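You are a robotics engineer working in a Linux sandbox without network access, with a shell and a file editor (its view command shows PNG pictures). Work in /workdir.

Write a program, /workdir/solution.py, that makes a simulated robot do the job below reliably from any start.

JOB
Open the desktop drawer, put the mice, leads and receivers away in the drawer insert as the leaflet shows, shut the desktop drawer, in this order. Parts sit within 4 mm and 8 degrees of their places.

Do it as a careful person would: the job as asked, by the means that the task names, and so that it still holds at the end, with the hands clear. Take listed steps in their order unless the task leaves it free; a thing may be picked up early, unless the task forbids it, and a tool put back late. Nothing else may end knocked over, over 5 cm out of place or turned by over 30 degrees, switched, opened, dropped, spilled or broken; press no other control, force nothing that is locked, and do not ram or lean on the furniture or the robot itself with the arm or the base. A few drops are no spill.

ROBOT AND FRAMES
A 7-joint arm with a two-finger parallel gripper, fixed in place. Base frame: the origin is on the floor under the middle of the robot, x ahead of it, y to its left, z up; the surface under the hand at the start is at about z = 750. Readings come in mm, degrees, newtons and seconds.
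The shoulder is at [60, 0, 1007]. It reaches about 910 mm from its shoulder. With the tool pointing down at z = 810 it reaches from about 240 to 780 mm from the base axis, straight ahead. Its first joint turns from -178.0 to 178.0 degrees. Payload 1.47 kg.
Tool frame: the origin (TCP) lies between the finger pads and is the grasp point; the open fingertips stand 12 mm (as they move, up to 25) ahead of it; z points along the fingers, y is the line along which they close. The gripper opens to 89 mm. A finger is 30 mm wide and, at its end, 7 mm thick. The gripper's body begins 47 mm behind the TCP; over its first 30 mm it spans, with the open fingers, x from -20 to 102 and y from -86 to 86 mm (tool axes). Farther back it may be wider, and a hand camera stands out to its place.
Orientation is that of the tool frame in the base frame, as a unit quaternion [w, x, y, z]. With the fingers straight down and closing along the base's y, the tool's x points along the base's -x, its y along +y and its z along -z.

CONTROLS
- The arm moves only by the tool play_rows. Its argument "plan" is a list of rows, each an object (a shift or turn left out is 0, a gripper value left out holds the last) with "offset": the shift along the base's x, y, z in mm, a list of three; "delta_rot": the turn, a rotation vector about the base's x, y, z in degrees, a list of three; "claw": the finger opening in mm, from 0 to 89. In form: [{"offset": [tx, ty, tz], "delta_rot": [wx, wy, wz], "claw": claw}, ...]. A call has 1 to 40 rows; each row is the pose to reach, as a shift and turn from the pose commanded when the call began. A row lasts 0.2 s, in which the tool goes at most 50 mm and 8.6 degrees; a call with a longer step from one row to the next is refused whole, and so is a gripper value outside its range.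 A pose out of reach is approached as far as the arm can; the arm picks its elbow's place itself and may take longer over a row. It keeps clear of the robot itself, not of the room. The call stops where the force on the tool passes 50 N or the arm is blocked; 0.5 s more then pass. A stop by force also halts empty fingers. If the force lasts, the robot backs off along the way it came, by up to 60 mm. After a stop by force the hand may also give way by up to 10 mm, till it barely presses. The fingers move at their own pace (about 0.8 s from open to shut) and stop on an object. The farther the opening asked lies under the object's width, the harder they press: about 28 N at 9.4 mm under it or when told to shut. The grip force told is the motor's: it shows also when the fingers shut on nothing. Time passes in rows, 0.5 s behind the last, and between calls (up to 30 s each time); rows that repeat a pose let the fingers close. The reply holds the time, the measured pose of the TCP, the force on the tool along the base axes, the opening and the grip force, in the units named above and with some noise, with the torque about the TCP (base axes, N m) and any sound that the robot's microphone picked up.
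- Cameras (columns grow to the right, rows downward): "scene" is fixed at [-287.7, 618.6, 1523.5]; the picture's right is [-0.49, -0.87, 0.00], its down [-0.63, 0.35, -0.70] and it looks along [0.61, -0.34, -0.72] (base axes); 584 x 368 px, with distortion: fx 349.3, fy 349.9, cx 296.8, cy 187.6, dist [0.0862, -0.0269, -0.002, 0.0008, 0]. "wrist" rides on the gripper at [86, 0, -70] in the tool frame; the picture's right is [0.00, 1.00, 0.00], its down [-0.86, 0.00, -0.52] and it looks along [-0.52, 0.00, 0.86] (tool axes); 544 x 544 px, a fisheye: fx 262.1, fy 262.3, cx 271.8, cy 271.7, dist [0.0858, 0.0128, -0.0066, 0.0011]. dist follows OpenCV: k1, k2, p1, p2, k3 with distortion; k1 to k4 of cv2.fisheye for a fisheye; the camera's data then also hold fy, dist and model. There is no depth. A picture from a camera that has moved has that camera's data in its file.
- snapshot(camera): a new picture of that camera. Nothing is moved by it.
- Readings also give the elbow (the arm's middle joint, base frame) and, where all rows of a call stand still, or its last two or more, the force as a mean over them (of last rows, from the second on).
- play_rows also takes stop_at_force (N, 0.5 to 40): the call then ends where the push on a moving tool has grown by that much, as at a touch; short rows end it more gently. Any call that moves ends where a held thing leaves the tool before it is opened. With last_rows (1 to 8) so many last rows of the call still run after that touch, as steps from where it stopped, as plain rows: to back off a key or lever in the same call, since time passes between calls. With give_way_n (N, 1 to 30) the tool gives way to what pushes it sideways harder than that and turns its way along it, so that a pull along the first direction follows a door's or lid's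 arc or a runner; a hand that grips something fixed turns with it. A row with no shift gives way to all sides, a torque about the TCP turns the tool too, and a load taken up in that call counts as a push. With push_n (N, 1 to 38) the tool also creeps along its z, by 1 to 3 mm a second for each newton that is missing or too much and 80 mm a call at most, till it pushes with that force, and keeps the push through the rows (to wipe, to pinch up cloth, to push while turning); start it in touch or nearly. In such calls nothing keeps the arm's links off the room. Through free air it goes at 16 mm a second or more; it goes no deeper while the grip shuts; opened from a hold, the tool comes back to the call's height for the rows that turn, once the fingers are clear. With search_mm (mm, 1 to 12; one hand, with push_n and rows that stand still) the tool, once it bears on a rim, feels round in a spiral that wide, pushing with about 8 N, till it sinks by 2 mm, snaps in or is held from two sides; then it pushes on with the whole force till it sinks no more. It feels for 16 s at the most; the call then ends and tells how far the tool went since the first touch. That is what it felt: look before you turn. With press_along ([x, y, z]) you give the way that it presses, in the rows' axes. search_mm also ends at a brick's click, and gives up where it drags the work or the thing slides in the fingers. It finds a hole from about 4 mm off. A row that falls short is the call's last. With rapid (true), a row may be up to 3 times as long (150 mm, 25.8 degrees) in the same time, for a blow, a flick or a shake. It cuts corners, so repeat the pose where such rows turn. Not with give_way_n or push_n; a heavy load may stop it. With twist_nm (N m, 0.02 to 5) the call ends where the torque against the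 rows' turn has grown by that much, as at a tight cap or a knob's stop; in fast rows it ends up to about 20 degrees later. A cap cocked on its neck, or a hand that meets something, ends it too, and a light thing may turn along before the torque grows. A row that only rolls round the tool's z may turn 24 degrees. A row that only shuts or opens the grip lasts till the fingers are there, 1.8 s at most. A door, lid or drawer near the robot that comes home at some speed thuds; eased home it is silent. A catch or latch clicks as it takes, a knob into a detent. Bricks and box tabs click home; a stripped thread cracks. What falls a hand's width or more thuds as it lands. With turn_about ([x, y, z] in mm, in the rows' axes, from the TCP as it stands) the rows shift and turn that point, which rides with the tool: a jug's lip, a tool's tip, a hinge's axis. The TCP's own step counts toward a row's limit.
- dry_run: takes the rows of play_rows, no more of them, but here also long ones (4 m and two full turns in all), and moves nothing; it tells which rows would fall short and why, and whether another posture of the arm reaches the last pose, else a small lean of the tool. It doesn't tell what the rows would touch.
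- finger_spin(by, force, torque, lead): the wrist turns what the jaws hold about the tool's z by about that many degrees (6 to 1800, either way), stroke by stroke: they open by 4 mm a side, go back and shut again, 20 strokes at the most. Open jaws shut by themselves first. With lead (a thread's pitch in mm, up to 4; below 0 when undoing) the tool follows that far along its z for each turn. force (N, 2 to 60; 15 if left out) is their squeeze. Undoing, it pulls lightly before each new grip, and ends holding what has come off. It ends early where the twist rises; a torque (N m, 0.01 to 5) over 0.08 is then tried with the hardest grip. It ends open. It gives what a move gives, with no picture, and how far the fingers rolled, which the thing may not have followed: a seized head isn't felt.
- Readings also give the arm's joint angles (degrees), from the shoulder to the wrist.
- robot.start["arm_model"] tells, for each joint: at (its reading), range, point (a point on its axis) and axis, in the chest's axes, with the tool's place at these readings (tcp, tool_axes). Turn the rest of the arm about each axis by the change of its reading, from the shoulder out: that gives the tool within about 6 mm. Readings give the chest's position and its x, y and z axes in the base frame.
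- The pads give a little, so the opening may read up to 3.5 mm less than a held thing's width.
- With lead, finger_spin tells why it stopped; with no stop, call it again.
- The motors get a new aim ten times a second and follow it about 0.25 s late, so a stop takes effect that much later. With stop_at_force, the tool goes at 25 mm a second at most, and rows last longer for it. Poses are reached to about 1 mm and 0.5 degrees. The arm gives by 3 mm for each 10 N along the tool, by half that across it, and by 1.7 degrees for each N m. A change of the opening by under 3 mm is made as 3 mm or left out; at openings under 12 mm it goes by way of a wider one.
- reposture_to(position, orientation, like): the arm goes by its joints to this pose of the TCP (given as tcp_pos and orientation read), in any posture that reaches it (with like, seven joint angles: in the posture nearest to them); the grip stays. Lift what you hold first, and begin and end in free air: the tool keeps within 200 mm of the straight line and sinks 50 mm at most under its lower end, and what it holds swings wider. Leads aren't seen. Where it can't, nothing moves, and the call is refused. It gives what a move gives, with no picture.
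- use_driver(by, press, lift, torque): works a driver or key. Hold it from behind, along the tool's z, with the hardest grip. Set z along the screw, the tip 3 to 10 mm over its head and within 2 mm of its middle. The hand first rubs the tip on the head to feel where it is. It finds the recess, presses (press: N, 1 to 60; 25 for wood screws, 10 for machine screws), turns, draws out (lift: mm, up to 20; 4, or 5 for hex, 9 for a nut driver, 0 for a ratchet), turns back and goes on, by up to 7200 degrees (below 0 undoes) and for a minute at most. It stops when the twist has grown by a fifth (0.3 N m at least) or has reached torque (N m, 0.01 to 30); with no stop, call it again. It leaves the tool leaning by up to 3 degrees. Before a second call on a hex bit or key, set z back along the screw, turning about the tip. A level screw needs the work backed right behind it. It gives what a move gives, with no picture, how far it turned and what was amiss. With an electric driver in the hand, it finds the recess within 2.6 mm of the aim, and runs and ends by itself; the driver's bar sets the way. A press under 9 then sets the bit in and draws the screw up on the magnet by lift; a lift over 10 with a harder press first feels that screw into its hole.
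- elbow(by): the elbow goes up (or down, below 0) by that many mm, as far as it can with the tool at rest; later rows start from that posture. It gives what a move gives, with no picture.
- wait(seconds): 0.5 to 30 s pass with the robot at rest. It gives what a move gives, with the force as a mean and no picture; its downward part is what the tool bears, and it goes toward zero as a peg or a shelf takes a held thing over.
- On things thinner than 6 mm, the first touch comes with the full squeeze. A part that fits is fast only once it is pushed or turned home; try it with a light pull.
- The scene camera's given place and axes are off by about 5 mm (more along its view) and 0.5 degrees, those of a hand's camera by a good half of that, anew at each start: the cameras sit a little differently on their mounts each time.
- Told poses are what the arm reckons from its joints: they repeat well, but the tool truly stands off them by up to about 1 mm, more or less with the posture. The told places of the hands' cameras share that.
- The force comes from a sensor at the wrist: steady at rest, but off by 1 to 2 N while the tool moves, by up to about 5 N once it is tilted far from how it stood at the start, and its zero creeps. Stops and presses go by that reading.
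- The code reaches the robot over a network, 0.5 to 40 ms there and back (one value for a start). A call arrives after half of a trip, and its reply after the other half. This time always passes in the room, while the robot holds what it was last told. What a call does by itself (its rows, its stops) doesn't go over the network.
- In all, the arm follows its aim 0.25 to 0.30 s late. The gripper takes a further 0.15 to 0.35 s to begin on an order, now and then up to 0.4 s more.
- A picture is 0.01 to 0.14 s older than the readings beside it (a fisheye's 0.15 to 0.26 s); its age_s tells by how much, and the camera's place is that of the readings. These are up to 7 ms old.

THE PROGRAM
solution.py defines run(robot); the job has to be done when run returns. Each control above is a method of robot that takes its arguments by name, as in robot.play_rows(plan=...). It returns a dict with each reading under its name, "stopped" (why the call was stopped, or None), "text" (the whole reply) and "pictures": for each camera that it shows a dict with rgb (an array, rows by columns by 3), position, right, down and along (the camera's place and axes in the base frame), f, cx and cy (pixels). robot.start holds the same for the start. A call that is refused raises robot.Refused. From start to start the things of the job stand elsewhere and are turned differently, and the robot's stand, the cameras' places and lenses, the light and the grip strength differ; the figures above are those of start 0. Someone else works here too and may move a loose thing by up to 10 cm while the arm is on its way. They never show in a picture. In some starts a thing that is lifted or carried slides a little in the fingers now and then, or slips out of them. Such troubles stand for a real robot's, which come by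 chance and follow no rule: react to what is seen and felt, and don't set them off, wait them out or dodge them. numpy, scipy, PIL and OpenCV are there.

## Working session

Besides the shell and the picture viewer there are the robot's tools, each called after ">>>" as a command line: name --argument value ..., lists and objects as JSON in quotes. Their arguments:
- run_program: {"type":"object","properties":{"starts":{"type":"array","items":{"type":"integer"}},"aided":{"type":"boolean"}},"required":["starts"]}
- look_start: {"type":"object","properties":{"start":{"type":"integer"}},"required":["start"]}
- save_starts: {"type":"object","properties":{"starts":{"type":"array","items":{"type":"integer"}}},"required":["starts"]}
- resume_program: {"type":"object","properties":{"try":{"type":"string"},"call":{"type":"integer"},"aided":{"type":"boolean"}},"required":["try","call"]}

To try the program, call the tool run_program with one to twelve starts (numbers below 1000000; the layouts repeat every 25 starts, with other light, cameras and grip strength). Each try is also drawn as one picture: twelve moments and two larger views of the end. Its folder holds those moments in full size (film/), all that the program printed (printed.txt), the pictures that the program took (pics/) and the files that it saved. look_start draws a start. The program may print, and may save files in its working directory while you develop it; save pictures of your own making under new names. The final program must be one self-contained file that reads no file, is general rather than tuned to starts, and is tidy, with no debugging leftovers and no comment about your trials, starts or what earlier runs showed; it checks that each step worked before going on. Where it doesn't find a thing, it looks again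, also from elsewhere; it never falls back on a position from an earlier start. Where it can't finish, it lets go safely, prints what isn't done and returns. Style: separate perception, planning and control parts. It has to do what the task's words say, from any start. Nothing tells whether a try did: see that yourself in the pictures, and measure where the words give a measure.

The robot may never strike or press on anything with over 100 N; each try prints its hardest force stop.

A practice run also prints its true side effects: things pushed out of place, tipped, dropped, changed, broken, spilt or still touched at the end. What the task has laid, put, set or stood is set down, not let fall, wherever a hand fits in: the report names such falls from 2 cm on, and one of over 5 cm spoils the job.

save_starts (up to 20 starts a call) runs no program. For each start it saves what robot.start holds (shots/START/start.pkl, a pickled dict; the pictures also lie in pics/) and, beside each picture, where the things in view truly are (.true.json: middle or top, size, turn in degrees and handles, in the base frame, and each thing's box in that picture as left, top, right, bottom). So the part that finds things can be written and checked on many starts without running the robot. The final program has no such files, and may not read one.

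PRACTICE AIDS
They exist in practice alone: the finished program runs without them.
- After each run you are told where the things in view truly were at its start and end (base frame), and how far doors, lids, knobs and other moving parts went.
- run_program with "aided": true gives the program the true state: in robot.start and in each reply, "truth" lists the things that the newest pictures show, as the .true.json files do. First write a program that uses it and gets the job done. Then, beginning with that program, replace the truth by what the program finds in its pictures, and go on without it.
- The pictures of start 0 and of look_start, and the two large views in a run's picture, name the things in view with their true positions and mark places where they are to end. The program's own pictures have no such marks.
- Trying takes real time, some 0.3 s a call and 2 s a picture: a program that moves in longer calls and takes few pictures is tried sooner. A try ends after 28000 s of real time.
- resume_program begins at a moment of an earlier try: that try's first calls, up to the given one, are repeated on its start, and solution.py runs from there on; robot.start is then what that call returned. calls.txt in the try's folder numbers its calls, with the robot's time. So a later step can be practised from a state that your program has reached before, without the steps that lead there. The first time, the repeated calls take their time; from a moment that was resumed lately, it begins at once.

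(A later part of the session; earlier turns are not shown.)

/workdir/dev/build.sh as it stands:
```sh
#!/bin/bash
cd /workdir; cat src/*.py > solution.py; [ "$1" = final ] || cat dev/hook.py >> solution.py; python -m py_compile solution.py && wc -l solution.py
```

```bash
cd /workdir && cat src/f_skills.py
```

```text
# ======================================================================================
# Control: looking round, handling things and working the drawer
# ======================================================================================

# Vantages, in the cabinet's frame: x, y, height, lean.
FRONT_VANTAGE = (0, -190, 300, 35)
DESK_VANTAGES = [(-320, -170, 290, 14), (0, -190, 290, 14), (320, -170, 290, 14)]
NEAR_VANTAGES = [(400, -110, 220, 20), (150, -230, 220, 22), (-150, -230, 220, 22), (-400, -110, 220, 20)]
NEAR_SHIFTS = [(0, 0, 0, 0), (70, -35, 0, 0), (-70, 45, -15, 4)]  # so that each search sees things anew
TURNING_PLACE = (-60, -170, 240, 0)
DRAWER_VANTAGES = [(-120, -130, 190, 24), (120, -130, 190, 24)]
# Where a thing that doesn't go in is tried next: along the tool's x and y, in units of its play.
PROBES = [(0, 0), (1, 0), (-1, 0), (0, 1), (0, -1), (2, 0), (-2, 0),
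          (1, 1), (-1, -1), (1, -1), (-1, 1), (3, 0), (-3, 0)]
ONTO_RIM = 9.0     # so far beside its place a thing surely comes down on the rim
MOST_SLIDE = 14.0  # a thing that hangs lower in the fingers by more than this is gripped anew


class Driver:
    """Takes the hand from one pose to another, round what is in the room."""

    def __init__(self, arm):
        self.arm = arm

    def go(self, world, goal, load=None):
        arm, swivel = self.arm, swivel_for(goal)
        fit = arm.swivel > 0.7 * swivel if swivel else abs(arm.swivel) < 20 and abs(arm.twist) < 80
        if not (fit or load):
            self.change_posture(world, swivel, load)
        elif not (swivel or past_mast(arm.aim)):
            arm.keep_elbow_up()
        try:
            self.follow_route(world, goal, load)
        except FellShort:
            self.change_posture(world, swivel, load)
            self.follow_route(world, goal, load)

    def change_posture(self, world, swivel, load):
        """Give the arm a fresh posture, high in front of the cabinet, where it has room for that."""
        pose = vantage(world.cabinet, *TURNING_PLACE)
        try:
            self.follow_route(world, pose, load)
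        except FellShort:
            self.arm.move(raised(self.arm.aim, max(pose[2, 3] - 50 - self.arm.aim[2, 3], 0)))
        self.arm.reposture(pose, swivel)

    def follow_route(self, world, goal, load):
        arm, room = self.arm, Room(world)
        legs = room.route(arm.aim, goal, arm.roll, arm.opening, load)
        if legs is None:
            raise Trouble("there is no free way")
        arm.travel(legs[:-1])
        if room.is_free(legs[-1], 7, arm.opening, load):
            arm.move(goal, step=40)
        else:
            arm.creep(goal)


class Lookout:
    """Takes the hand's camera to where it can see, and keeps what is known up to date."""

    def __init__(self, arm, cameras):
        self.arm, self.cameras, self.driver = arm, cameras, Driver(arm)
        self.shifts = itertools.cycle(NEAR_SHIFTS)

    def views_from(self, world, vantages):
        poses = [vantage(world.cabinet, *numbers) for numbers in vantages]
        if gap(self.arm.pose, poses[-1])[0] < gap(self.arm.pose, poses[0])[0]:
            poses.reverse()
        views = []
        for pose in poses:
            self.driver.go(world, pose)
            self.arm.open_to(FULL_OPENING)
            views.append(self.cameras.wrist())
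        return views

    def leaflet_guesses(self):
        """Where the leaflet may stand: as the fixed camera shows it, then as the hand's does."""
        yield guess_leaflet(self.cameras.scene())
        for heading in (0, 45, 90, -45, -90):
            self.arm.reposture(turn(z=heading) @ shift(400, 0, DESK_HEIGHT + 400) @ pointing_down(0, 60))
            yield guess_leaflet(self.cameras.wrist())

    def find_cabinet(self):
        """Find the cabinet, read its leaflet and look over the desk. Gives the world."""
        for leaflet, match in self.leaflet_guesses():
            if match < 0.6:
                continue
            world = World(Cabinet(leaflet @ inverse(LEAFLET_FOOT), leaflet), [])
            self.arm.reposture(vantage(world.cabinet, *FRONT_VANTAGE))
            views = self.views_from(world, [FRONT_VANTAGE]) + self.views_from(world, DESK_VANTAGES)
            views = self.cameras.calibrate(views)
            leaflet = fit_leaflet(leaflet, views[:1])
            if leaflet is None:
                continue
            pose = fit_cabinet(leaflet @ inverse(LEAFLET_FOOT), views)
            mice = read_leaflet(leaflet, views[0])
            if pose is not None and mice:
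                world = World(Cabinet(pose, leaflet), places_for(mice))
                self.survey(world, views)
                return world
        raise Trouble("the cabinet and its leaflet are not to be seen")

    def survey(self, world, views=()):
        """Find all things anew, from further vantages too if any are missing."""
        def take_in(desk_views, drawer_views, thorough):
            desk.extend(SurfaceMap(view, cabinet.pose, DESK_STRIP, "desk", cabinet.boxes())
                        for view in desk_views)
            insert.extend(SurfaceMap(view, cabinet.insert, INSERT_RANGES, "insert", cabinet.blinds())
                          for view in drawer_views + desk_views if cabinet.is_open)
            take_stock(world, desk, insert, thorough)

        drawer_views = self.check_drawer(world) if world.cabinet.is_open else []
        cabinet, desk, insert = world.cabinet, [], []
        take_in(views or self.views_from(world, DESK_VANTAGES), drawer_views, thorough=False)
        has_run_in = drawer_views and not cabinet.is_open  # it has to be pulled out before a search
        if world.missing() and not has_run_in:
            take_in(self.views_from(world, np.add(NEAR_VANTAGES, next(self.shifts))), [], thorough=True)

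    def check_drawer(self, world):
        """See whether the drawer is still open, and what still sits in its insert. Gives the views."""
        views = self.views_from(world, DRAWER_VANTAGES)
        world.cabinet = locate_drawer(world, views)
        for place in world.places if world.cabinet.is_open else ():
            place.filled = place.stowed and self.is_seated(world, place, views)
        return views

    @staticmethod
    def is_seated(world, place, views):
        kind, pose = place.kind, world.pose_of(place)
        fit = fit_thing(kind, pose, views, 3, "insert", [world.cabinet.front_box()])
        distance, angle = gap(fit.pose, pose)
        square = angle < (20 if kind is RECEIVER else 6)  # a receiver's slot leaves it no play
        return (fit.support > 0.4 and distance < (4 if place.filled else 3) and square
                and has_marks(kind, fit.pose, views))

    def look_at(self, world, thing):
        """Measure the thing and its neighbours from nearby."""
        view = self.cameras.wrist()
        near = [other for other in world.loose if other.on_desk and gap(other.pose, thing.pose)[0] < 150]
        for other in [other for other in near if other is not thing] + [thing]:
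            fit = self.measure(world, other, view, 5 if other in near else 1.5)
            if fit.support > 0.4 and fit.seen > 0.3:
                world.correct(other, fit.pose)
            elif other is thing:
                raise Trouble(f"the {thing.kind.name} is no longer where it was")
        if thing.kind is LEAD and plug_depth(thing.pose, view, world.cabinet.boxes()) > 1.6:
            thing.kind = LEAD_ON_BACK

    def check_unmoved(self, world, thing):
        """Make sure that the thing is between the open fingers, as far as it shows."""
        fit = self.measure(world, thing, self.cameras.wrist(), 2)
        distance, angle = gap(fit.pose, thing.pose)
        if fit.seen > 0.6 and (fit.support < 0.25 or distance > 5 or 8 < angle < 172):
            raise Trouble(f"the {thing.kind.name} has moved")

    @staticmethod
    def measure(world, thing, view, error):
        blinds = world.cabinet.boxes()[:-1] + [other.box for other in world.without(thing).things()]
        return fit_thing(thing.kind, thing.pose, [view], error, "desk" if thing.on_desk else "insert", blinds)


class Handler:
    """Takes things, carries them and sets them down, and moves the drawer."""

    def __init__(self, arm, lookout):
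        self.arm, self.lookout, self.driver = arm, lookout, Driver(arm)

    def carry_out(self, world, transfer):
        """Do the transfer. False if a close look shows that it has to be planned anew."""
        thing, place = transfer.thing, transfer.place
        transfer = self.reach_for(world, transfer)
        if transfer is None:
            return False
        hold = self.take(world, transfer)
        rest = world.without(thing)
        try:
            if place:
                self.put_into(rest, transfer, hold)
            else:
                self.put_on_desk(rest, transfer)
        except Trouble:
            if self.arm.holds_something and thing.on_desk:
                self.put_on_desk(rest, replace(transfer, goal=thing.pose))
            raise
        world.cabinet, world.loose = rest.cabinet, rest.loose + world.moved(thing, transfer.goal)
        if place:
            place.stowed = True
            if not self.lookout.is_seated(rest, place, [self.lookout.cameras.wrist()]):
                raise Trouble(f"the {thing.kind.name} doesn't sit in its place")
            world.loose, place.filled = rest.loose, True
        return True

    def reach_for(self, world, transfer):
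        """Bring the hand over the thing and look at it. Gives the transfer, amended if need be."""
        thing, kind, looked = transfer.thing, transfer.thing.kind, False
        for _ in range(5):
            empty, loaded = Room(world.without(thing)).ways(thing.pose @ transfer.grip.approach, transfer)
            if not (empty and loaded):
                grips = [transfer.grip] if kind.standing else None
                transfer = plan_transfer(world, thing, transfer.goal, transfer.place, grips)
                if transfer is None:
                    break
                continue
            hover = raised(empty[-1], LOOK_HEIGHT)
            self.arm.open_to(transfer.grip.opening)
            if looked and max(gap(self.arm.pose, hover)) < 12:
                self.arm.move(hover)
                return transfer
            self.driver.go(world, hover)
            if thing not in world.astray():
                self.lookout.look_at(world, thing)
            if thing.kind is not kind:
                break
            looked = True
        return None

    def take(self, world, transfer):
        """Grip the thing and lift it. Gives the tool's pose in its frame."""
        arm, thing, grip = self.arm, transfer.thing, transfer.grip
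        tool = thing.pose @ grip.approach
        empty, loaded = Room(world.without(thing)).ways(tool, transfer)
        arm.creep(*empty[:0:-1])
        if arm.feel(tool, 8, 5) and gap(arm.pose, tool)[0] > 5:
            raise Trouble("the hand has met something")
        if thing.on_desk and thing.kind in (*MICE, LEAD, STAND):
            self.lookout.check_unmoved(world, thing)
        off_x, _, off_z = apply(inverse(tool), arm.pose[:3, 3])
        if not arm.shut_on(None if thing.kind.standing or thing in world.astray() else grip.width):
            raise Trouble(f"the fingers have missed the {thing.kind.name}")
        arm.creep(*loaded[1:], raised(loaded[-1], 15))
        arm.move(raised(loaded[-1], CARRY_HEIGHT))
        return grip.hold @ shift(off_x, 0, off_z)

    def put_on_desk(self, world, transfer):
        arm, grip, kind = self.arm, transfer.grip, transfer.thing.kind
        tool = transfer.goal @ grip.hold
        empty, loaded = (way or [tool] for way in Room(world).ways(tool, transfer))
        self.driver.go(world, raised(loaded[-1], CARRY_HEIGHT), grip.load(kind))
        arm.creep(*loaded[:0:-1])
        if len(loaded) > 1 or not arm.feel(raised(tool, 12), 3, 5):
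            arm.feel(raised(tool, -15), 3, 1.5)
        self.let_go(grip.opening, [arm.aim @ inverse(tool) @ pose for pose in empty[1:]])

    def put_into(self, world, transfer, hold):
        """Lower the load into its place. If it doesn't sink, feel how low it hangs and look again."""
        arm, place, kind = self.arm, transfer.place, transfer.thing.kind
        on_place = inverse(world.pose_of(place)) @ transfer.goal
        self.driver.go(world, raised(transfer.goal @ hold, place.depth + HOVER), transfer.grip.load(kind))
        for probes in (1, kind.probes, kind.probes):
            view = self.lookout.cameras.wrist()
            seen = fit_held(kind, arm.pose, hold, view)
            world.cabinet = locate_pockets(world, view, kind.box(arm.pose @ inverse(seen)))
            tool = world.pose_of(place) @ on_place @ seen
            if Room(world).clearance(raised(tool, 3), transfer.grip.width + 10) < 0:
                break
            if self.feel_in(tool, place, probes):
                self.let_go(transfer.grip.width + 10)
                return
            over_rim = shift(*world.cabinet.insert[:3, 0] * ONTO_RIM) @ tool
            slid = self.lower(over_rim, arm.pose[2, 3] - tool[2, 3] + place.depth + 2) - place.depth
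            arm.move(raised(arm.aim, HOVER), raised(tool, slid + place.depth + HOVER))
            if not -4 < slid < MOST_SLIDE:
                break
            hold = raised(hold, seen[2, 3] + slid - hold[2, 3])
        raise Trouble(f"the {kind.name} doesn't go into its place")

    def feel_in(self, tool, place, probes):
        """Lower the load into its place, a little aside each time that it meets the rim."""
        kind, start = place.kind, place.depth + MOST_SLIDE
        for x, y in PROBES[:probes]:
            aim = shift(*(tool[:3, 0] * x + tool[:3, 1] * y) * (1, 1, 0) * kind.play) @ tool
            left = self.lower(aim, start)
            if left < kind.sunk:
                return True
            start = max(left, place.depth) + 3
        return False

    def lower(self, aim, start):
        """Feel down to the aim from this height over it. Gives the height at which the hand stops."""
        arm = self.arm
        arm.move(raised(arm.aim, max(aim[2, 3] + start - arm.aim[2, 3], 0)), raised(aim, start))
        arm.feel(raised(aim, -3), 3, 1.5)
        return arm.pose[2, 3] - aim[2, 3]

    def let_go(self, opening, way=()):
        if not self.arm.holds_something:
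            raise Slipped("the fingers are empty")
        self.arm.open_to(min(max(opening, self.arm.opening + 8), FULL_OPENING))
        self.arm.creep(*way)
        self.arm.move(raised(self.arm.aim, LOOK_HEIGHT))

    def drag(self, world, drag):
        """Lay the fingertips on a thing, and draw it along."""
        arm = self.arm
        self.driver.go(world, raised(drag.tool, LOOK_HEIGHT))
        arm.open_to(drag.opening)
        if not arm.feel(raised(drag.tool, 12), 3, 5):
            arm.feel(raised(drag.tool, -6), 3, 1.5)
            arm.wipe(drag.way, 3)
        arm.move(raised(arm.aim, LOOK_HEIGHT))

    def free_hand(self, world):
        """Set down what the fingers hold, and lift them clear."""
        arm = self.arm
        with contextlib.suppress(Trouble):
            if arm.holds_something:
                arm.feel(raised(arm.pose, DESK_HEIGHT - arm.pose[2, 3]), 4, 4)
        with contextlib.suppress(Trouble):
            arm.open_to(min(arm.opening + 10, FULL_OPENING))
            if world and arm.pose[2, 3] < DESK_HEIGHT + CABINET_TOP + 40:
                way, _ = Room(World(world.cabinet, [])).way_out(arm.aim, arm.opening)
                way = way or [arm.aim]
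                arm.creep(*way[1:], raised(way[-1], LOOK_HEIGHT))

    def move_drawer(self, world, opened):
        """Pull or push the drawer by its handle; at either end, gently up to its stop."""
        arm, start = self.arm, world.cabinet.opened
        tool = handle_grip(world.cabinet)
        arm.open_to(HANDLE_THICKNESS + 20)
        self.driver.go(world, tool @ shift(z=-60))
        arm.creep(tool)
        if not arm.shut_on(HANDLE_THICKNESS):
            raise Trouble("the fingers have missed the handle")
        taken, outward = arm.pose, -world.cabinet.pose[:3, 1]
        to_stop, way = opened in (0, DRAWER_TRAVEL), opened - start
        slack = np.copysign(10, way) * to_stop
        try:
            stopped = (arm.feel(shift(*outward * (way - slack)) @ taken, 9, 5)
                       or to_stop and arm.feel(shift(*outward * (way + slack)) @ taken, 9, 1.5))
        finally:
            moved = (arm.pose[:3, 3] - taken[:3, 3]) @ outward
            world.cabinet = replace(world.cabinet, opened=start + moved)
        arm.open_to(HANDLE_THICKNESS + 20)
        arm.move(arm.aim @ shift(z=-60))
        if stopped != to_stop or abs(moved - way) > 6:
            raise Trouble("the drawer hasn't gone to where it should")
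        world.cabinet = replace(world.cabinet, opened=opened)
```

View /workdir/runs/049_start412/film.png

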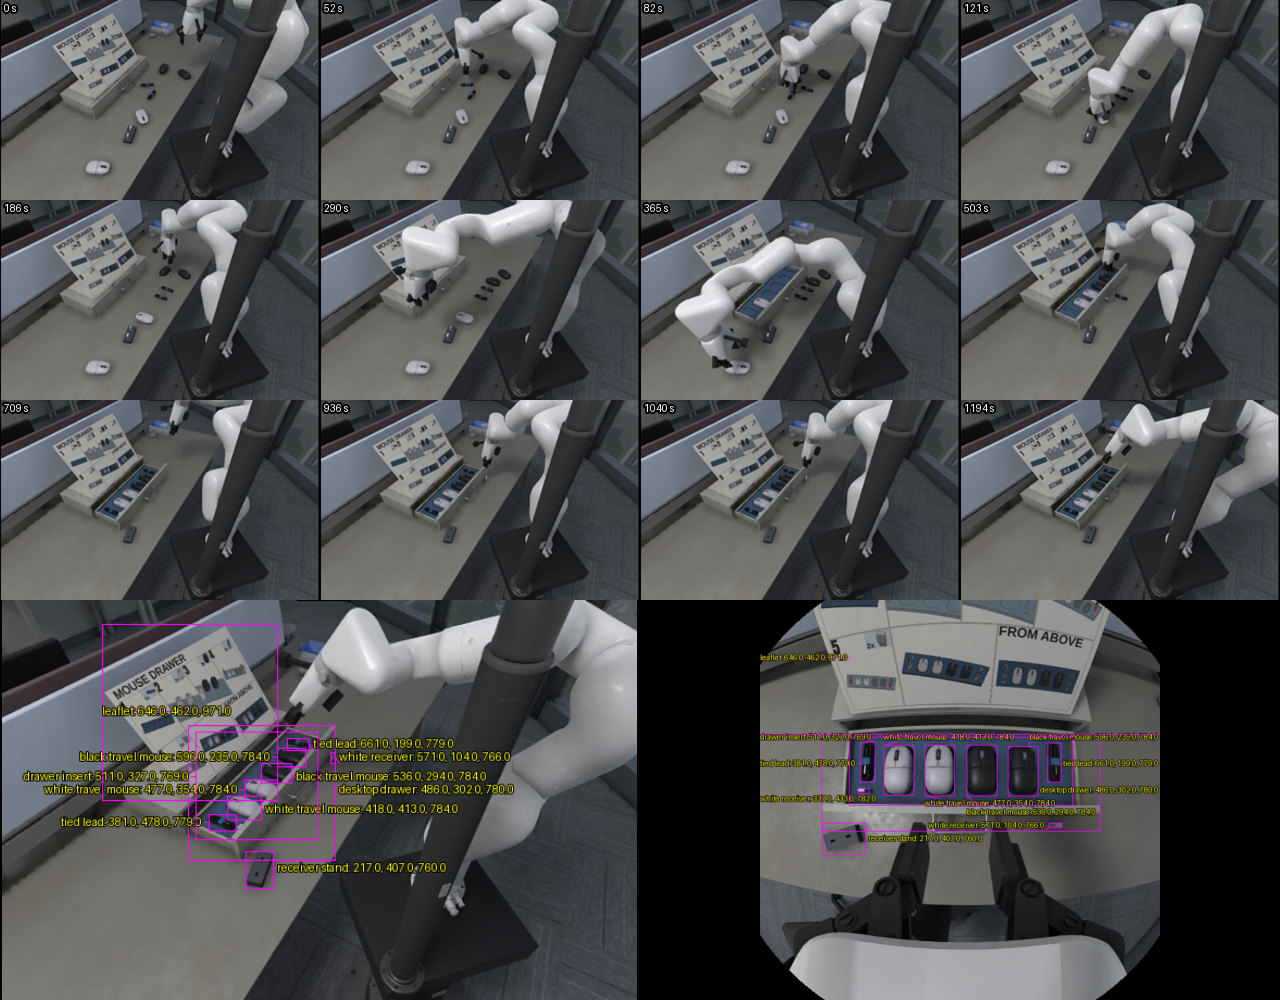

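```bash
cd /workdir && ls runs/049_start412 && ls runs/049_start412/pics | wc -l && head -c 1500 runs/049_start412/calls.txt; echo; cat dev/mont.py dev/mkresume.py dev/hook.py
```

```text
calls.txt
film
film.png
pics
printed.txt
solution.py
248
1 0.0 s snapshot
2 5.9 s reposture_to
3 7.4 s play_rows
4 9.0 s play_rows
5 9.0 s snapshot
6 12.0 s play_rows
7 13.5 s play_rows
8 13.5 s snapshot
9 14.4 s elbow
10 17.4 s play_rows
11 17.4 s snapshot
12 20.4 s play_rows
13 20.4 s snapshot
14 46.6 s play_rows
15 51.9 s play_rows
16 53.5 s play_rows
17 53.5 s snapshot
18 55.1 s play_rows
19 58.1 s play_rows
20 58.1 s snapshot
21 59.7 s play_rows
22 61.0 s play_rows
23 62.5 s play_rows
24 64.5 s play_rows
25 66.1 s play_rows
26 68.0 s play_rows
27 70.6 s play_rows
28 72.1 s play_rows
29 73.8 s play_rows
30 82.4 s play_rows
31 83.9 s play_rows
32 83.9 s snapshot
33 85.7 s play_rows
34 88.6 s play_rows
35 88.6 s snapshot
36 90.4 s play_rows
37 91.8 s play_rows
38 93.3 s play_rows
39 96.9 s play_rows
40 98.4 s play_rows
41 100.3 s play_rows
42 102.9 s play_rows
43 104.4 s play_rows
44 106.1 s play_rows
45 108.5 s play_rows
46 113.2 s play_rows
47 114.8 s play_rows
48 114.8 s snapshot
49 116.4 s play_rows
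50 119.2 s play_rows
51 119.2 s snapshot
52 121.0 s play_rows
53 122.1 s play_rows
54 123.6 s play_rows
55 128.4 s play_rows
56 130.0 s play_rows
57 132.7 s play_rows
58 136.1 s play_rows
59 137.6 s play_rows
60 139.3 s play_rows
61 139.3 s snapshot
62 140.2 s elbow
63 143.2 s play_rows
64 143.2 s snapshot
65 146.2 s play_rows
66 146.2 s snapshot
67 165.3 s play_rows
68 169.4 s play_rows
69 171.0 s play_rows
70 171.0 s snapshot
71 172.7 s play_rows
72 175.7 s play_rows
73 175.7 s snapshot
74 177.3 s play_rows
75 178.6 s play_rows

import sys,glob,pickle,numpy as np,cv2
def mont(ims,cols,scale=1):
    ims=[cv2.resize(i,None,fx=scale,fy=scale,interpolation=cv2.INTER_AREA if scale<1 else cv2.INTER_CUBIC) for i in ims]
    h=max(i.shape[0] for i in ims);w=max(i.shape[1] for i in ims)
    rows=(len(ims)+cols-1)//cols
    out=np.zeros((h*rows,w*cols,3),'u1')
    for k,i in enumerate(ims):
        if i.ndim==2: i=np.repeat(i[...,None],3,2)
        out[k//cols*h:k//cols*h+i.shape[0],k%cols*w:k%cols*w+i.shape[1]]=i
    return out
if __name__=='__main__':
    d=sys.argv[1]; idx=[int(v) for v in sys.argv[2].split(',')]; cols=int(sys.argv[3]); sc=float(sys.argv[4]) if len(sys.argv)>4 else 1
    fs=sorted(glob.glob(d+'/snap*.pkl'))
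    ims=[list(pickle.load(open(fs[i-1],'rb'))['pictures'].values())[0]['rgb'] for i in idx]
    cv2.imwrite('v/a.png',mont(ims,cols,sc)[...,::-1])
# mkresume.py run pic [extra.py]: solution.py that goes on with the world as logged at that picture
import sys,pickle,subprocess
run,n=sys.argv[1],int(sys.argv[2])
subprocess.run('/workdir/dev/build.sh')
r=pickle.load(open('/workdir/runs/%s/p%03d.pkl'%(run,n),'rb'));s=r['state']
code='''
def _restore(job):
    K={k.name:k for k in (*STOWING_ORDER,STAND)};K.update({k.name+str(i):k for i,k in enumerate((*FALLEN,LEAD_ON_BACK))})
    W=World(Cabinet(np.array(%r),np.array(%r),%r),places_for([WHITE_MOUSE]*2+[BLACK_MOUSE]*2),[Thing(K[k],np.array(p)) for k,p in %r])
    for p,f in zip(W.places,%r): p.filled=p.stowed=f
    job.in_a_row=1;job.world=W;job.lookout.cameras.mount=np.array(%r)
_ji2=Job.__init__
def _j2(self,robot):
    if 'wrist' not in robot.start.get('pictures',{}): robot.start['pictures']=robot.snapshot(camera='wrist')['pictures']
    _ji2(self,robot);_restore(self)
Job.__init__=_j2
'''%(s['cab'][0].tolist(),s['cab'][1].tolist(),float(s['cab'][2]),[(k,p.tolist()) for k,p in s['loose']],[bool(f) for f in s['filled']],r['mount'].tolist())
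open('/workdir/solution.py','a').write(code+(open(sys.argv[3]).read() if len(sys.argv)>3 else ''))
print('resume at call',r['call']-1,r['who'])


# ---------------- DEV HOOK ----------------
import pickle as _pk, sys as _sys, time as _time, traceback as _tb
np.set_printoptions(suppress=True,linewidth=200,precision=1)
_L=open('log.txt','w'); _S={'n':0,'truth':None,'t':0,'calls':0}
def _log(*a): print(*a,file=_L,flush=True)
def _vec(T): return np.r_[T[:3,3],Rotation.from_matrix(T[:3,:3]).as_rotvec(degrees=True)]
def _kn(k): return k.name+('' if not k.standing else str((*FALLEN,LEAD_ON_BACK).index(k)))
def _who():
    f=_sys._getframe(2);n=[]
    while f and len(n)<6:
        if not f.f_code.co_name.startswith(('_','<')): n.append(f.f_code.co_name)
        f=f.f_back
    return '<'.join(n)
_call=Arm.call
def _c(self,control,aim=None,**a):
    _S['calls']+=1
    try: _call(self,control,aim,**a)
    finally:
        r=self._r
        _log('#%d'%_S['calls'],'t%.0f'%r['t'],_who(),len(a.get('plan',[])),self.pose[:3,3],'' if aim is None else 'e%s'%(self.pose-aim)[:3,3],'w',self.opening,'g',r['grasp_force'],'F',r['force'],'j',np.round(r['joint angles']).astype(int),self.stopped or '', (r['text'][r['text'].find('sound'):][:60] if 'sound' in r['text'] else ''))
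Arm.call=_c
_note=Arm.note
def _n(self,r): self._r=r; _note(self,r)
Arm.note=_n
def _p(self,camera):
    r=self.robot.snapshot(camera=camera); _S['n']+=1; _S['calls']+=1; _S['truth']=r.get('truth')
    J=_S.get('job');W=J and J.world
    st=W and dict(cab=(W.cabinet.pose,W.cabinet.leaflet,W.cabinet.opened),loose=[(_kn(t.kind),t.pose) for t in W.loose],filled=[p.filled for p in W.places])
    _pk.dump(dict(picture=r['pictures'][camera],truth=r.get('truth'),tool=self.arm.pose,opening=self.arm.opening,mount=self.mount,who=_who(),state=st,call=_S['calls'],extra=_S.get('extra')),open('p%03d.pkl'%_S['n'],'wb'))
    _log('#%d PIC %d'%(_S['calls'],_S['n']),_who(),'cpu %.0f'%_time.process_time())
    if W:
        C=inverse(W.cabinet.pose)
        for t in r.get('truth') or []:
            if t['name'] in _NM and t['tilt']>4 and 'survey' in _who():
                k=(t['name'],tuple(t['centre']),t['tilt'])
                if k not in _S: _S[k]=1;_log('    TRUE',t['name'],apply(C,t['centre']).round(),'yaw',round(wrap(t['yaw']-bearing(W.cabinet.pose[:3,0]))),'tilt',t['tilt'])
    return sharpened(r['pictures'][camera])
Cameras.picture=_p
_NM={'white travel mouse':WHITE_MOUSE,'black travel mouse':BLACK_MOUSE,'tied lead':LEAD,'white receiver':RECEIVER,'receiver stand':STAND}
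def _err(kind,pose):
    ts=[t for t in _S['truth'] or [] if _NM.get(t['name']) is kind]
    if not ts: return ''
    c=apply(pose,(0,0,kind.size[2]/2)); t=min(ts,key=lambda t:np.linalg.norm(t['centre']-c))
    T=shift(*t['centre'])@turn(z=t['yaw']-(90 if kind is STAND else 0))
    e=_vec(inverse(T)@pose@shift(z=kind.size[2]/2))
    if kind in (STAND,RECEIVER): e[5]=(wrap(bearing(pose[:3,0])-bearing(T[:3,0]))+90)%180-90; e[3:5]=0
    return 'err '+str(e)
def _wrap(name,show):
    f=globals()[name]
    def g(*a,**k):
        r=f(*a,**k)
        try: _log('   ',name,show(r,*a))
        except Exception as e: _log('   ',name,'?',e)
        return r
    globals()[name]=g
_wrap('fit_held',lambda r,kind,tool,hold,*a: None if r is None else '%s change %s prior %s post %s'%(kind.name,_vec(hold@inverse(r)),_err(kind,tool@inverse(hold)),_err(kind,tool@inverse(r))))
_wrap('locate_pockets',lambda r,W,*a:'fit_insert change %s'%(_vec(inverse(W.cabinet.insert)@r.insert)));_wrap('locate_drawer',lambda r,W,*a:'%.1f change %s'%(r.opened,_vec(inverse(W.cabinet.insert)@r.insert)[[0,1,5]]))
_wrap('find_camera_mount',lambda r,p,m: r is not None and _vec(inverse(m)@r))
_wrap('plug_depth',lambda r,*a:'%.1f'%r)
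_sv=Lookout.survey
def _survey(self,W,*a):
    _sv(self,W,*a);C=inverse(W.cabinet.pose)
    _log('    SURVEY',''.join('01'[int(p.filled)] for p in W.places),' '.join((_kn(t.kind)[0] if t.kind is not STAND else 'S')+(_kn(t.kind)[-1] if t.kind.standing else '')+('' if t.on_desk else '^%d'%np.degrees(np.arccos(min(t.pose[2,2],1))))+'(%d,%d,%d)'%tuple(apply(C,t.middle).round()) for t in W.loose),'MISSING' if W.missing() else '')
Lookout.survey=_survey
_wrap('receivers_in',lambda r,*a:len(r))
_wrap('fit_cabinet',lambda r,*a:r is not None and _vec(r))
_ft=fit_thing
def fit_thing(kind,pose,*a,**k):
    r=_ft(kind,pose,*a,**k)
    if _sys._getframe(1).f_code.co_name not in('find_things','find_strays','receivers_in'): _log('    fit',_kn(kind),'%.2f seen %.2f'%(r.support,r.seen),'change',_vec(inverse(pose)@r.pose)[[0,1,5]],_err(kind,r.pose))
    return r
_co=Handler.carry_out
def _carry(self,world,tr):
    _S['extra']=dict(kind=_kn(tr.thing.kind),hold=tr.grip.hold,goal=tr.goal,place=tr.place and world.places.index(tr.place))
    h=tr.grip.hold;C=inverse(world.cabinet.pose)
    _log('== TRANSFER',_kn(tr.thing.kind),_vec(C@tr.thing.pose)[[0,1,5]],'->',_vec(C@tr.goal)[[0,1,5]],'place' if tr.place else 'desk','az%d lean%d cost %.1f'%(bearing(h[:3,0]),round(np.degrees(np.arcsin(h[2,0]))),tr.cost))
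    return _co(self,world,tr)
Handler.carry_out=_carry
_fi=Handler.feel_in
def _f(self,tool,place,probes):
    n=_S['calls'];r=_fi(self,tool,place,probes);d=self.arm.pose[:3,3]-tool[:3,3]
    _log('    feel_in',place.kind.name,r,'probes',(_S['calls']-n)//2,'at',np.array([d@tool[:3,0],d@tool[:3,1],d[2]]));return r
Handler.feel_in=_f
_ji=Job.__init__
def _j(self,robot): _S['job']=None; _ji(self,robot); _S['job']=self
Job.__init__=_j
_print=print
def print(*a,**k):
    if 'file' not in k: _print('**',*a,file=_L,flush=True); a=('#%d'%_S['calls'],)+a
    if 'file' in k or not any(w in str(a[-1]) for w in ('slipped','drop.')): _print(*a,**k)
_run=run
def run(robot):
    t0=_time.time()
    try: _run(robot)
    except Exception: _print(_tb.format_exc()[-250:]); _log(_tb.format_exc())
    _print('calls',_S['calls'],'pics',_S['n'],'cpu %.0f wall %.0f'%(_time.process_time(),_time.time()-t0))
_dg=Handler.drag
def _drag(self,W,d):
    C=inverse(W.cabinet.pose);_log('== DRAG',apply(C,d.tool[:3,3]).round(),(C[:3,:3]@d.way).round());_dg(self,W,d)
Handler.drag=_drag
_up=World.unpack
def _unp(self,p): _log('== UNPACK',self.places.index(p));_up(self,p)
World.unpack=_unp
```

```bash
cd /workdir && cat src/b1_models.py | sed -n 1,330p
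```

```text
def loft(rings, power, taper=0.0):
    """Points on a stack of rounded rings, each given as height, half width, rear and front."""
    angles = np.linspace(0, 2 * np.pi, 40, endpoint=False)
    x, y = (np.sign(v) * np.abs(v) ** (2 / power) for v in (np.cos(angles), np.sin(angles)))
    return np.vstack([np.c_[half * x * (1 - taper * y), rear + (front - rear) * (y + 1) / 2,
                            np.full(len(x), z)] for z, half, rear, front in rings])


def rounded_rectangle(x, y, width, length, radius):
    """A closed outline in the plane z = 0, anticlockwise."""
    points = []
    for quarter, (sx, sy) in enumerate(((1, 1), (-1, 1), (-1, -1), (1, -1))):
        for angle in np.radians(90 * quarter + np.linspace(0, 90, 6)):
            points.append((x + sx * (width / 2 - radius) + radius * np.cos(angle),
                           y + sy * (length / 2 - radius) + radius * np.sin(angle), 0))
    return np.array(points + points[:1])


# ---- The hand, in the tool frame

FULL_OPENING = 89.0
FINGER_HALF_WIDTH = 15.0
CAMERA = (86.0, 0.0, -70.0)
HAND_BODY = Box((-25, 25), (-52, 52), (-150, -47))
HAND_FITTINGS = [Box((25, 108), (-16, 16), (-100, -65)),     # camera and bracket
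                 Box((-57, -25), (-17, 17), (-122, -82)),    # connector
                 Box((-45, 45), (-45, 45), (-290, -110))]    # wrist
HAND_WHITE = grid([25], range(-24, 25, 4), range(-60, -49, 2))  # on its body, facing the camera
# Edges of one half of the open hand, as the hand's camera sees them.
HAND_EDGES = [([(-11.1, -44.4, 11.2), (10.2, -44.35, 11.15)], DARK_LEFT),
              ([(-15.05, -44.45, -21.0), (-14.95, -44.4, 7.6)], DARK_LEFT),
              ([(15.2, -46.5, 10.45), (15.25, -50.1, 10.4)], DARK_LEFT),
              ([(15.25, -51.45, 7.45), (15.15, -51.55, -4.9)], DARK_LEFT),
              ([(7.25, -65.35, -34.55), (7.1, -73.25, -42.25)], DARK_LEFT),
              ([(24.4, -28.0, -46.4), (22.8, -37.8, -46.85), (23.0, -42.9, -48.85),
                (22.85, -46.35, -51.05), (22.3, -48.55, -53.4), (22.8, -49.0, -57.0),
                (21.9, -50.6, -67.15)], LIGHT_LEFT)]


def fingertip_reach(opening):
    """How far the fingertips stand ahead of the TCP; they swing on links 55 mm long."""
    return float(np.sqrt(55 ** 2 - (opening / 2 - 9) ** 2) - 30)


def finger_boxes(opening):
    boxes = []
    for side in (IDENTITY, turn(z=180)):
        tip = side @ shift(0, opening / 2, fingertip_reach(opening))
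        boxes += [Box((-FINGER_HALF_WIDTH, FINGER_HALF_WIDTH), (0, 7), (-42, 0), tip),
                  Box((-12, 12), (7, 12), (-42, -9), tip),
                  Box((-14, 14), (-7, 40), (-8, 8), tip @ shift(0, 8, -44) @ turn(x=-45)),
                  Box((-14, 14), (-8, 43), (-100, -66), tip)]
    return boxes


# ---- The things. Each has its origin under its middle and is gripped across its x.


@dataclass(frozen=True, eq=False)
class Kind:
    name: str
    size: tuple
    body: np.ndarray      # points whose convex hull makes its outline
    light: bool           # lighter than the desk
    grip_height: float    # of the fingertips over its underside
    play: float = 2.0     # how far off it may be and still go into its place
    probes: int = 5       # at so many spots it is tried there
    sunk: float = 3.0     # this close to the bottom of its place it is surely in
    standing: object = None       # for a thing that has fallen over: what it is when it stands,
    rotation: tuple = (0, 0, 0)   # and the turn that it has made

    @property
    def top(self):
        """The middle of its body's upper face."""
        return np.r_[(self.body.min(0) + self.body.max(0))[:2] / 2, self.body[:, 2].max()]

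    def box(self, pose=IDENTITY):
        width, length, height = self.size
        return Box((-width / 2, width / 2), (-length / 2, length / 2), (0, height), pose)


MOUSE_RINGS = [(1, 27, -49.5, 49), (7, 28.2, -50.6, 50), (18, 28, -49.7, 48.9),
               (24, 25.6, -44.2, 40.6), (28, 21.2, -30.2, 18), (31.5, 8, -12, 6)]
MOUSE_SEAMS = [[(-25, 0.7, 24.3), (-22, 0.7, 27.2), (-16, 0.7, 30), (-7, 0.7, 31.6),
                (7, 0.7, 31.6), (16, 0.7, 30), (22, 0.7, 27.2), (25, 0.7, 24.3)],
               [(0, 3, 31.8), (0, 12, 31.2)], [(0, 40, 24.3), (0, 46, 20.6)]]
MOUSE_WELL = [(0, 13.9, 30.7), (3.5, 15.4, 30.5), (4.3, 17, 30.6), (4.3, 34.3, 27), (3.5, 36.6, 25.2),
              (0, 38.4, 24.4)]  # its right half
MOUSE_WHEEL = [(3, 20, 30.5), (3, 34, 28)]  # its right side
LEAD_RINGS = [(1, 9.8, -39.5, 39.5), (4, 10.5, -39.8, 39.8), (13, 10.2, -40, 40),
              (16, 6.9, -38.6, 38.6)]
LEAD_BAND = [(8, 7.5, 17), (-8, 7.5, 17)]
LEAD_PLUG_SIDE = [(2.3, -27, 14), (2.3, -10, 14)]
LEAD_PLUG = [(0, y, 15.5) for y in range(-25, -11, 2)]  # the silver one
LEAD_PLUG_ENDS = (-27.3, -8.75)
LEAD_FACE = 16.0  # the height of the band's rim and of the plugs; upside down, the plugs lie 3 mm lower
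RECEIVER_RINGS = [(12, 7.9, -3.9, 3.9), (32.8, 7.9, -3.9, 3.9), (33.6, 7.2, -3.2, 3.2)]
PLUG_LENGTH = 11.0


def fallen(kind, rotation, grip_height):
    """The kind as it lies after this turn, again with its origin under its middle."""
    size = tuple(np.abs(apply(turn(*rotation), kind.size)).round())
    frame = shift(z=size[2] / 2) @ turn(*rotation) @ shift(z=-kind.size[2] / 2)
    return Kind(kind.name, size, apply(frame, kind.body), kind.light, grip_height,
                standing=kind, rotation=rotation)


WHITE_MOUSE = Kind("white mouse", (56, 100, 32), loft(MOUSE_RINGS, 3, 0.04), True, grip_height=10)
BLACK_MOUSE = Kind("black mouse", (56, 100, 32), loft(MOUSE_RINGS, 3, 0.04), False, grip_height=10)
LEAD = Kind("lead", (26, 82, 17), loft(LEAD_RINGS, 4.8), False, grip_height=7)
RECEIVER = Kind("receiver", (16, 8, 33), loft(RECEIVER_RINGS, 8), True,
                grip_height=19, play=0.55, probes=13, sunk=5.5)
STAND = Kind("receiver stand", (40, 90, 20), Box((-20, 20), (-45, 45), (0, 20)).surface(), False,
             grip_height=4)
MICE = (WHITE_MOUSE, BLACK_MOUSE)
MICE_ON_BACK = tuple(fallen(mouse, (0, 180, 0), 10) for mouse in MICE)
MICE_ON_SIDE = tuple(fallen(mouse, (0, 90, 0), 22) for mouse in MICE)  # the underside faces -x
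LEAD_ON_SIDE = fallen(LEAD, (0, 90, 0), 7)
LEAD_ON_BACK = fallen(LEAD, (0, 180, 0), 3)  # passes for an upright one, but for a close look
LYING_RECEIVERS = (fallen(RECEIVER, (-90, 0, 0), 2.5),                 # the plug points to -y
                   fallen(RECEIVER, (-69.28, 69.28, 69.28), 4))
FALLEN = (*MICE_ON_BACK, *MICE_ON_SIDE, LEAD_ON_SIDE, *LYING_RECEIVERS)
STOWING_ORDER = (WHITE_MOUSE, BLACK_MOUSE, LEAD, RECEIVER)
STAND_SLOTS = [shift(0, y, 20 - PLUG_LENGTH) @ turn(z=90) for y in (-22, 22)]


@dataclass(eq=False)
class Thing:
    kind: Kind
    pose: np.ndarray

    @property
    def box(self):
        return self.kind.box(self.pose)

    @property
    def middle(self):
        return self.box.pose[:3, 3]

    @property
    def on_desk(self):
        """Whether it lies flat on the desk."""
        return self.pose[2, 3] < DESK_HEIGHT + 2 and self.pose[2, 2] > 0.999


# ---- The leaflet: a sheet that leans back. Its origin is the middle of its lower edge.

SHEET = turn(x=60)
SHEET_SIZE = (420, 300)
LEAFLET_DARK_DRAWINGS = [[(57.5, 45.5), (194, 45.5), (194, 89.5), (57.5, 89.5)],
                         [(-94, 70.5), (34.5, 44), (44, 77.5), (-82.5, 102.5)],
                         [(-197, 190), (-111.5, 172.5), (-106, 194.5), (-191, 211.5)]]
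LEAFLET_PALE_DRAWINGS = [[(-197, 57.5), (-111, 40), (-105, 62.5), (-190, 79.5)],
                         [(105, 188), (190, 170.5), (196, 193), (111, 209.5)],
                         [(-100, 165), (0, 146), (0, 197), (-100, 215)],
                         [(0, 164), (99, 146), (99, 200), (0, 214)]]
LEAFLET_MICE = [(90, 59), (114, 59), (138, 59), (161.5, 59)]  # in the view from above

# ---- The cabinet. Its origin is on the desk under the middle of the shut drawer's front;
#      x points to the right and y to the back.

DESK_HEIGHT = 750.0
DESK_STRIP = ((-860, 860), (-355, 120))  # the part of the desk that is searched, in x and y
FARTHEST = 920.0  # nothing is looked for farther from the robot's axis
HALF_FRONT = 262.0
CABINET_TOP = 88.0
DRAWER_TRAVEL = 165.0
HANDLE = (0.0, -31.0, 55.0)
HANDLE_THICKNESS = 10.0
LEAFLET_FOOT = shift(0, 25, CABINET_TOP)
INSERT = shift(0, 95, 27)  # the middle of its top face, with the drawer shut
INSERT_SIZE = (475.0, 151.0)
INSERT_RANGES = tuple((-size / 2, size / 2) for size in INSERT_SIZE)
MOUSE_POCKETS = [shift(x, -4.8, -9) for x in (-126, -42, 42, 126)]
LEAD_POCKETS = [shift(x, 16.2, -6.5) for x in (-198, 198)]
RECEIVER_SLOTS = [shift(x, -47.9, -PLUG_LENGTH) for x in (-198, 198)]


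@dataclass
class Cabinet:
    pose: np.ndarray
    leaflet: np.ndarray
    opened: float = 0.0

    @property
    def is_open(self):
        return self.opened > DRAWER_TRAVEL - 8

    @property
    def drawer(self):
        return self.pose @ shift(y=-self.opened)

    @property
    def insert(self):
        return self.drawer @ INSERT

    def at(self, x, y, z):
        return apply(self.pose, (x, y, z))

    def contains(self, point):
        """Whether the point is in or over the drawer."""
        return bool(Box(*INSERT_RANGES, (-30, 200), self.insert).distance(point) < 5)

    def with_insert_at(self, insert):
        """The cabinet as it must stand for its insert to have this pose."""
        opened = self.opened - (inverse(self.insert) @ insert)[1, 3]
        return Cabinet(insert @ inverse(INSERT) @ shift(y=opened), self.leaflet, opened)

    def carcass_boxes(self):
        width, height = SHEET_SIZE
        return [Box((-HALF_FRONT, HALF_FRONT), (20, 260), (0, CABINET_TOP), self.pose),
                Box((-width / 2, width / 2), (0, height), (-20, 0), self.leaflet @ SHEET)]

    def front_box(self):
        return Box((-HALF_FRONT, HALF_FRONT), (0, 18), (0, CABINET_TOP - 1), self.drawer)

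    def handle_boxes(self):
        return [Box(x, y, (50, 60), self.drawer)
                for x, y in (((-53, 53), (-36, -26)), ((-53, -43), (-26, 0)), ((43, 53), (-26, 0)))]

    def tray_boxes(self):
        return [Box(x, y, (0, top), self.drawer)
                for x, y, top in (((-248, -239), (18, 181), 39), ((239, 248), (18, 181), 39),
                                  ((-248, 248), (173, 181), 39), ((-239, 239), (18, 173), 27))]

    def blinds(self):
        """What may hide a part of the insert."""
        return self.carcass_boxes() + [self.front_box()]

    def boxes(self):
        return self.carcass_boxes() + [self.front_box()] + self.handle_boxes() + self.tray_boxes()


@dataclass(eq=False)
class Place:
    kind: Kind
    local: np.ndarray  # in the insert's frame
    stowed: bool = False  # the hand has put a thing in
    filled: bool = False  # and that was still there at the last look

    @property
    def depth(self):
        return -self.local[2, 3]


@dataclass
class World:
    """What is known: the cabinet, the places in its insert, and the things that are not in one."""

    cabinet: Cabinet
    places: list
    loose: list = field(default_factory=list)
    maps: list = field(default_factory=list)  # of the desk

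    def pose_of(self, place):
        return self.cabinet.insert @ place.local

    def empty_places(self, kind):
        return [place for place in self.places if place.kind is kind and not place.filled]

    def all_loose(self, kind):
        return [thing for thing in self.loose if thing.kind.name == kind.name]

    def missing(self):
        """The kinds of which fewer things are known than places are empty."""
        return [kind for kind in STOWING_ORDER if len(self.all_loose(kind)) < len(self.empty_places(kind))]

    def things(self):
        return self.loose + [Thing(p.kind, self.pose_of(p)) for p in self.places if p.filled]

    def riders(self, thing):
        """The receivers that move along with the thing, if that is their stand."""
        slots = [thing.pose @ slot for slot in STAND_SLOTS if thing.kind is STAND]
        return [other for other in self.loose
                if other.kind is RECEIVER and any(gap(other.pose, slot)[0] < 5 for slot in slots)]

    def movable(self):
        """The loose things, apart from those that ride on the stand."""
        riders = [rider for thing in self.loose for rider in self.riders(thing)]
        return [thing for thing in self.loose if thing not in riders]

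    def astray(self):
        """The loose things that lie in the drawer, or on or against something."""
        return [thing for thing in self.movable() if not thing.on_desk]

    def without(self, thing):
        gone = [thing, *self.riders(thing)]
        return replace(self, loose=[other for other in self.loose if other not in gone])

    def with_only(self, *things):
        return replace(self, places=[], loose=list(things))

    def with_drawer_at(self, opened):
        return replace(self, cabinet=replace(self.cabinet, opened=opened))

    def moved(self, thing, pose):
        """The thing, and after it its riders, as they would be with the thing at this pose."""
        move = pose @ inverse(thing.pose)
        return [Thing(part.kind, move @ part.pose) for part in (thing, *self.riders(thing))]

    def learn(self, found):
        """Take the things found, clearest first, as the loose ones: no more than there can be."""
        self.loose = []
        for thing in found:
            places = [place for place in self.places if place.kind.name == thing.kind.name]
            most = sum(not place.filled for place in places) if places else 1
            if len(self.all_loose(thing.kind)) < most:
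                self.loose.append(thing)

    def unpack(self, place):
        """Take what sits in the place as a loose thing."""
        place.stowed = place.filled = False
        self.loose.append(Thing(place.kind, self.pose_of(place)))

    def correct(self, thing, pose):
        for part, moved in zip([thing, *self.riders(thing)], self.moved(thing, pose)):
            part.pose = moved.pose

    def is_bare(self, points):
        return np.any([surface.shows_bare(points) for surface in self.maps], axis=0).all()


def places_for(mice):
    """The insert's places, for these kinds of mice from left to right."""
    return ([Place(kind, pocket) for kind, pocket in zip(mice, MOUSE_POCKETS)]
            + [Place(LEAD, pocket) for pocket in LEAD_POCKETS]
            + [Place(RECEIVER, slot) for slot in RECEIVER_SLOTS])
```

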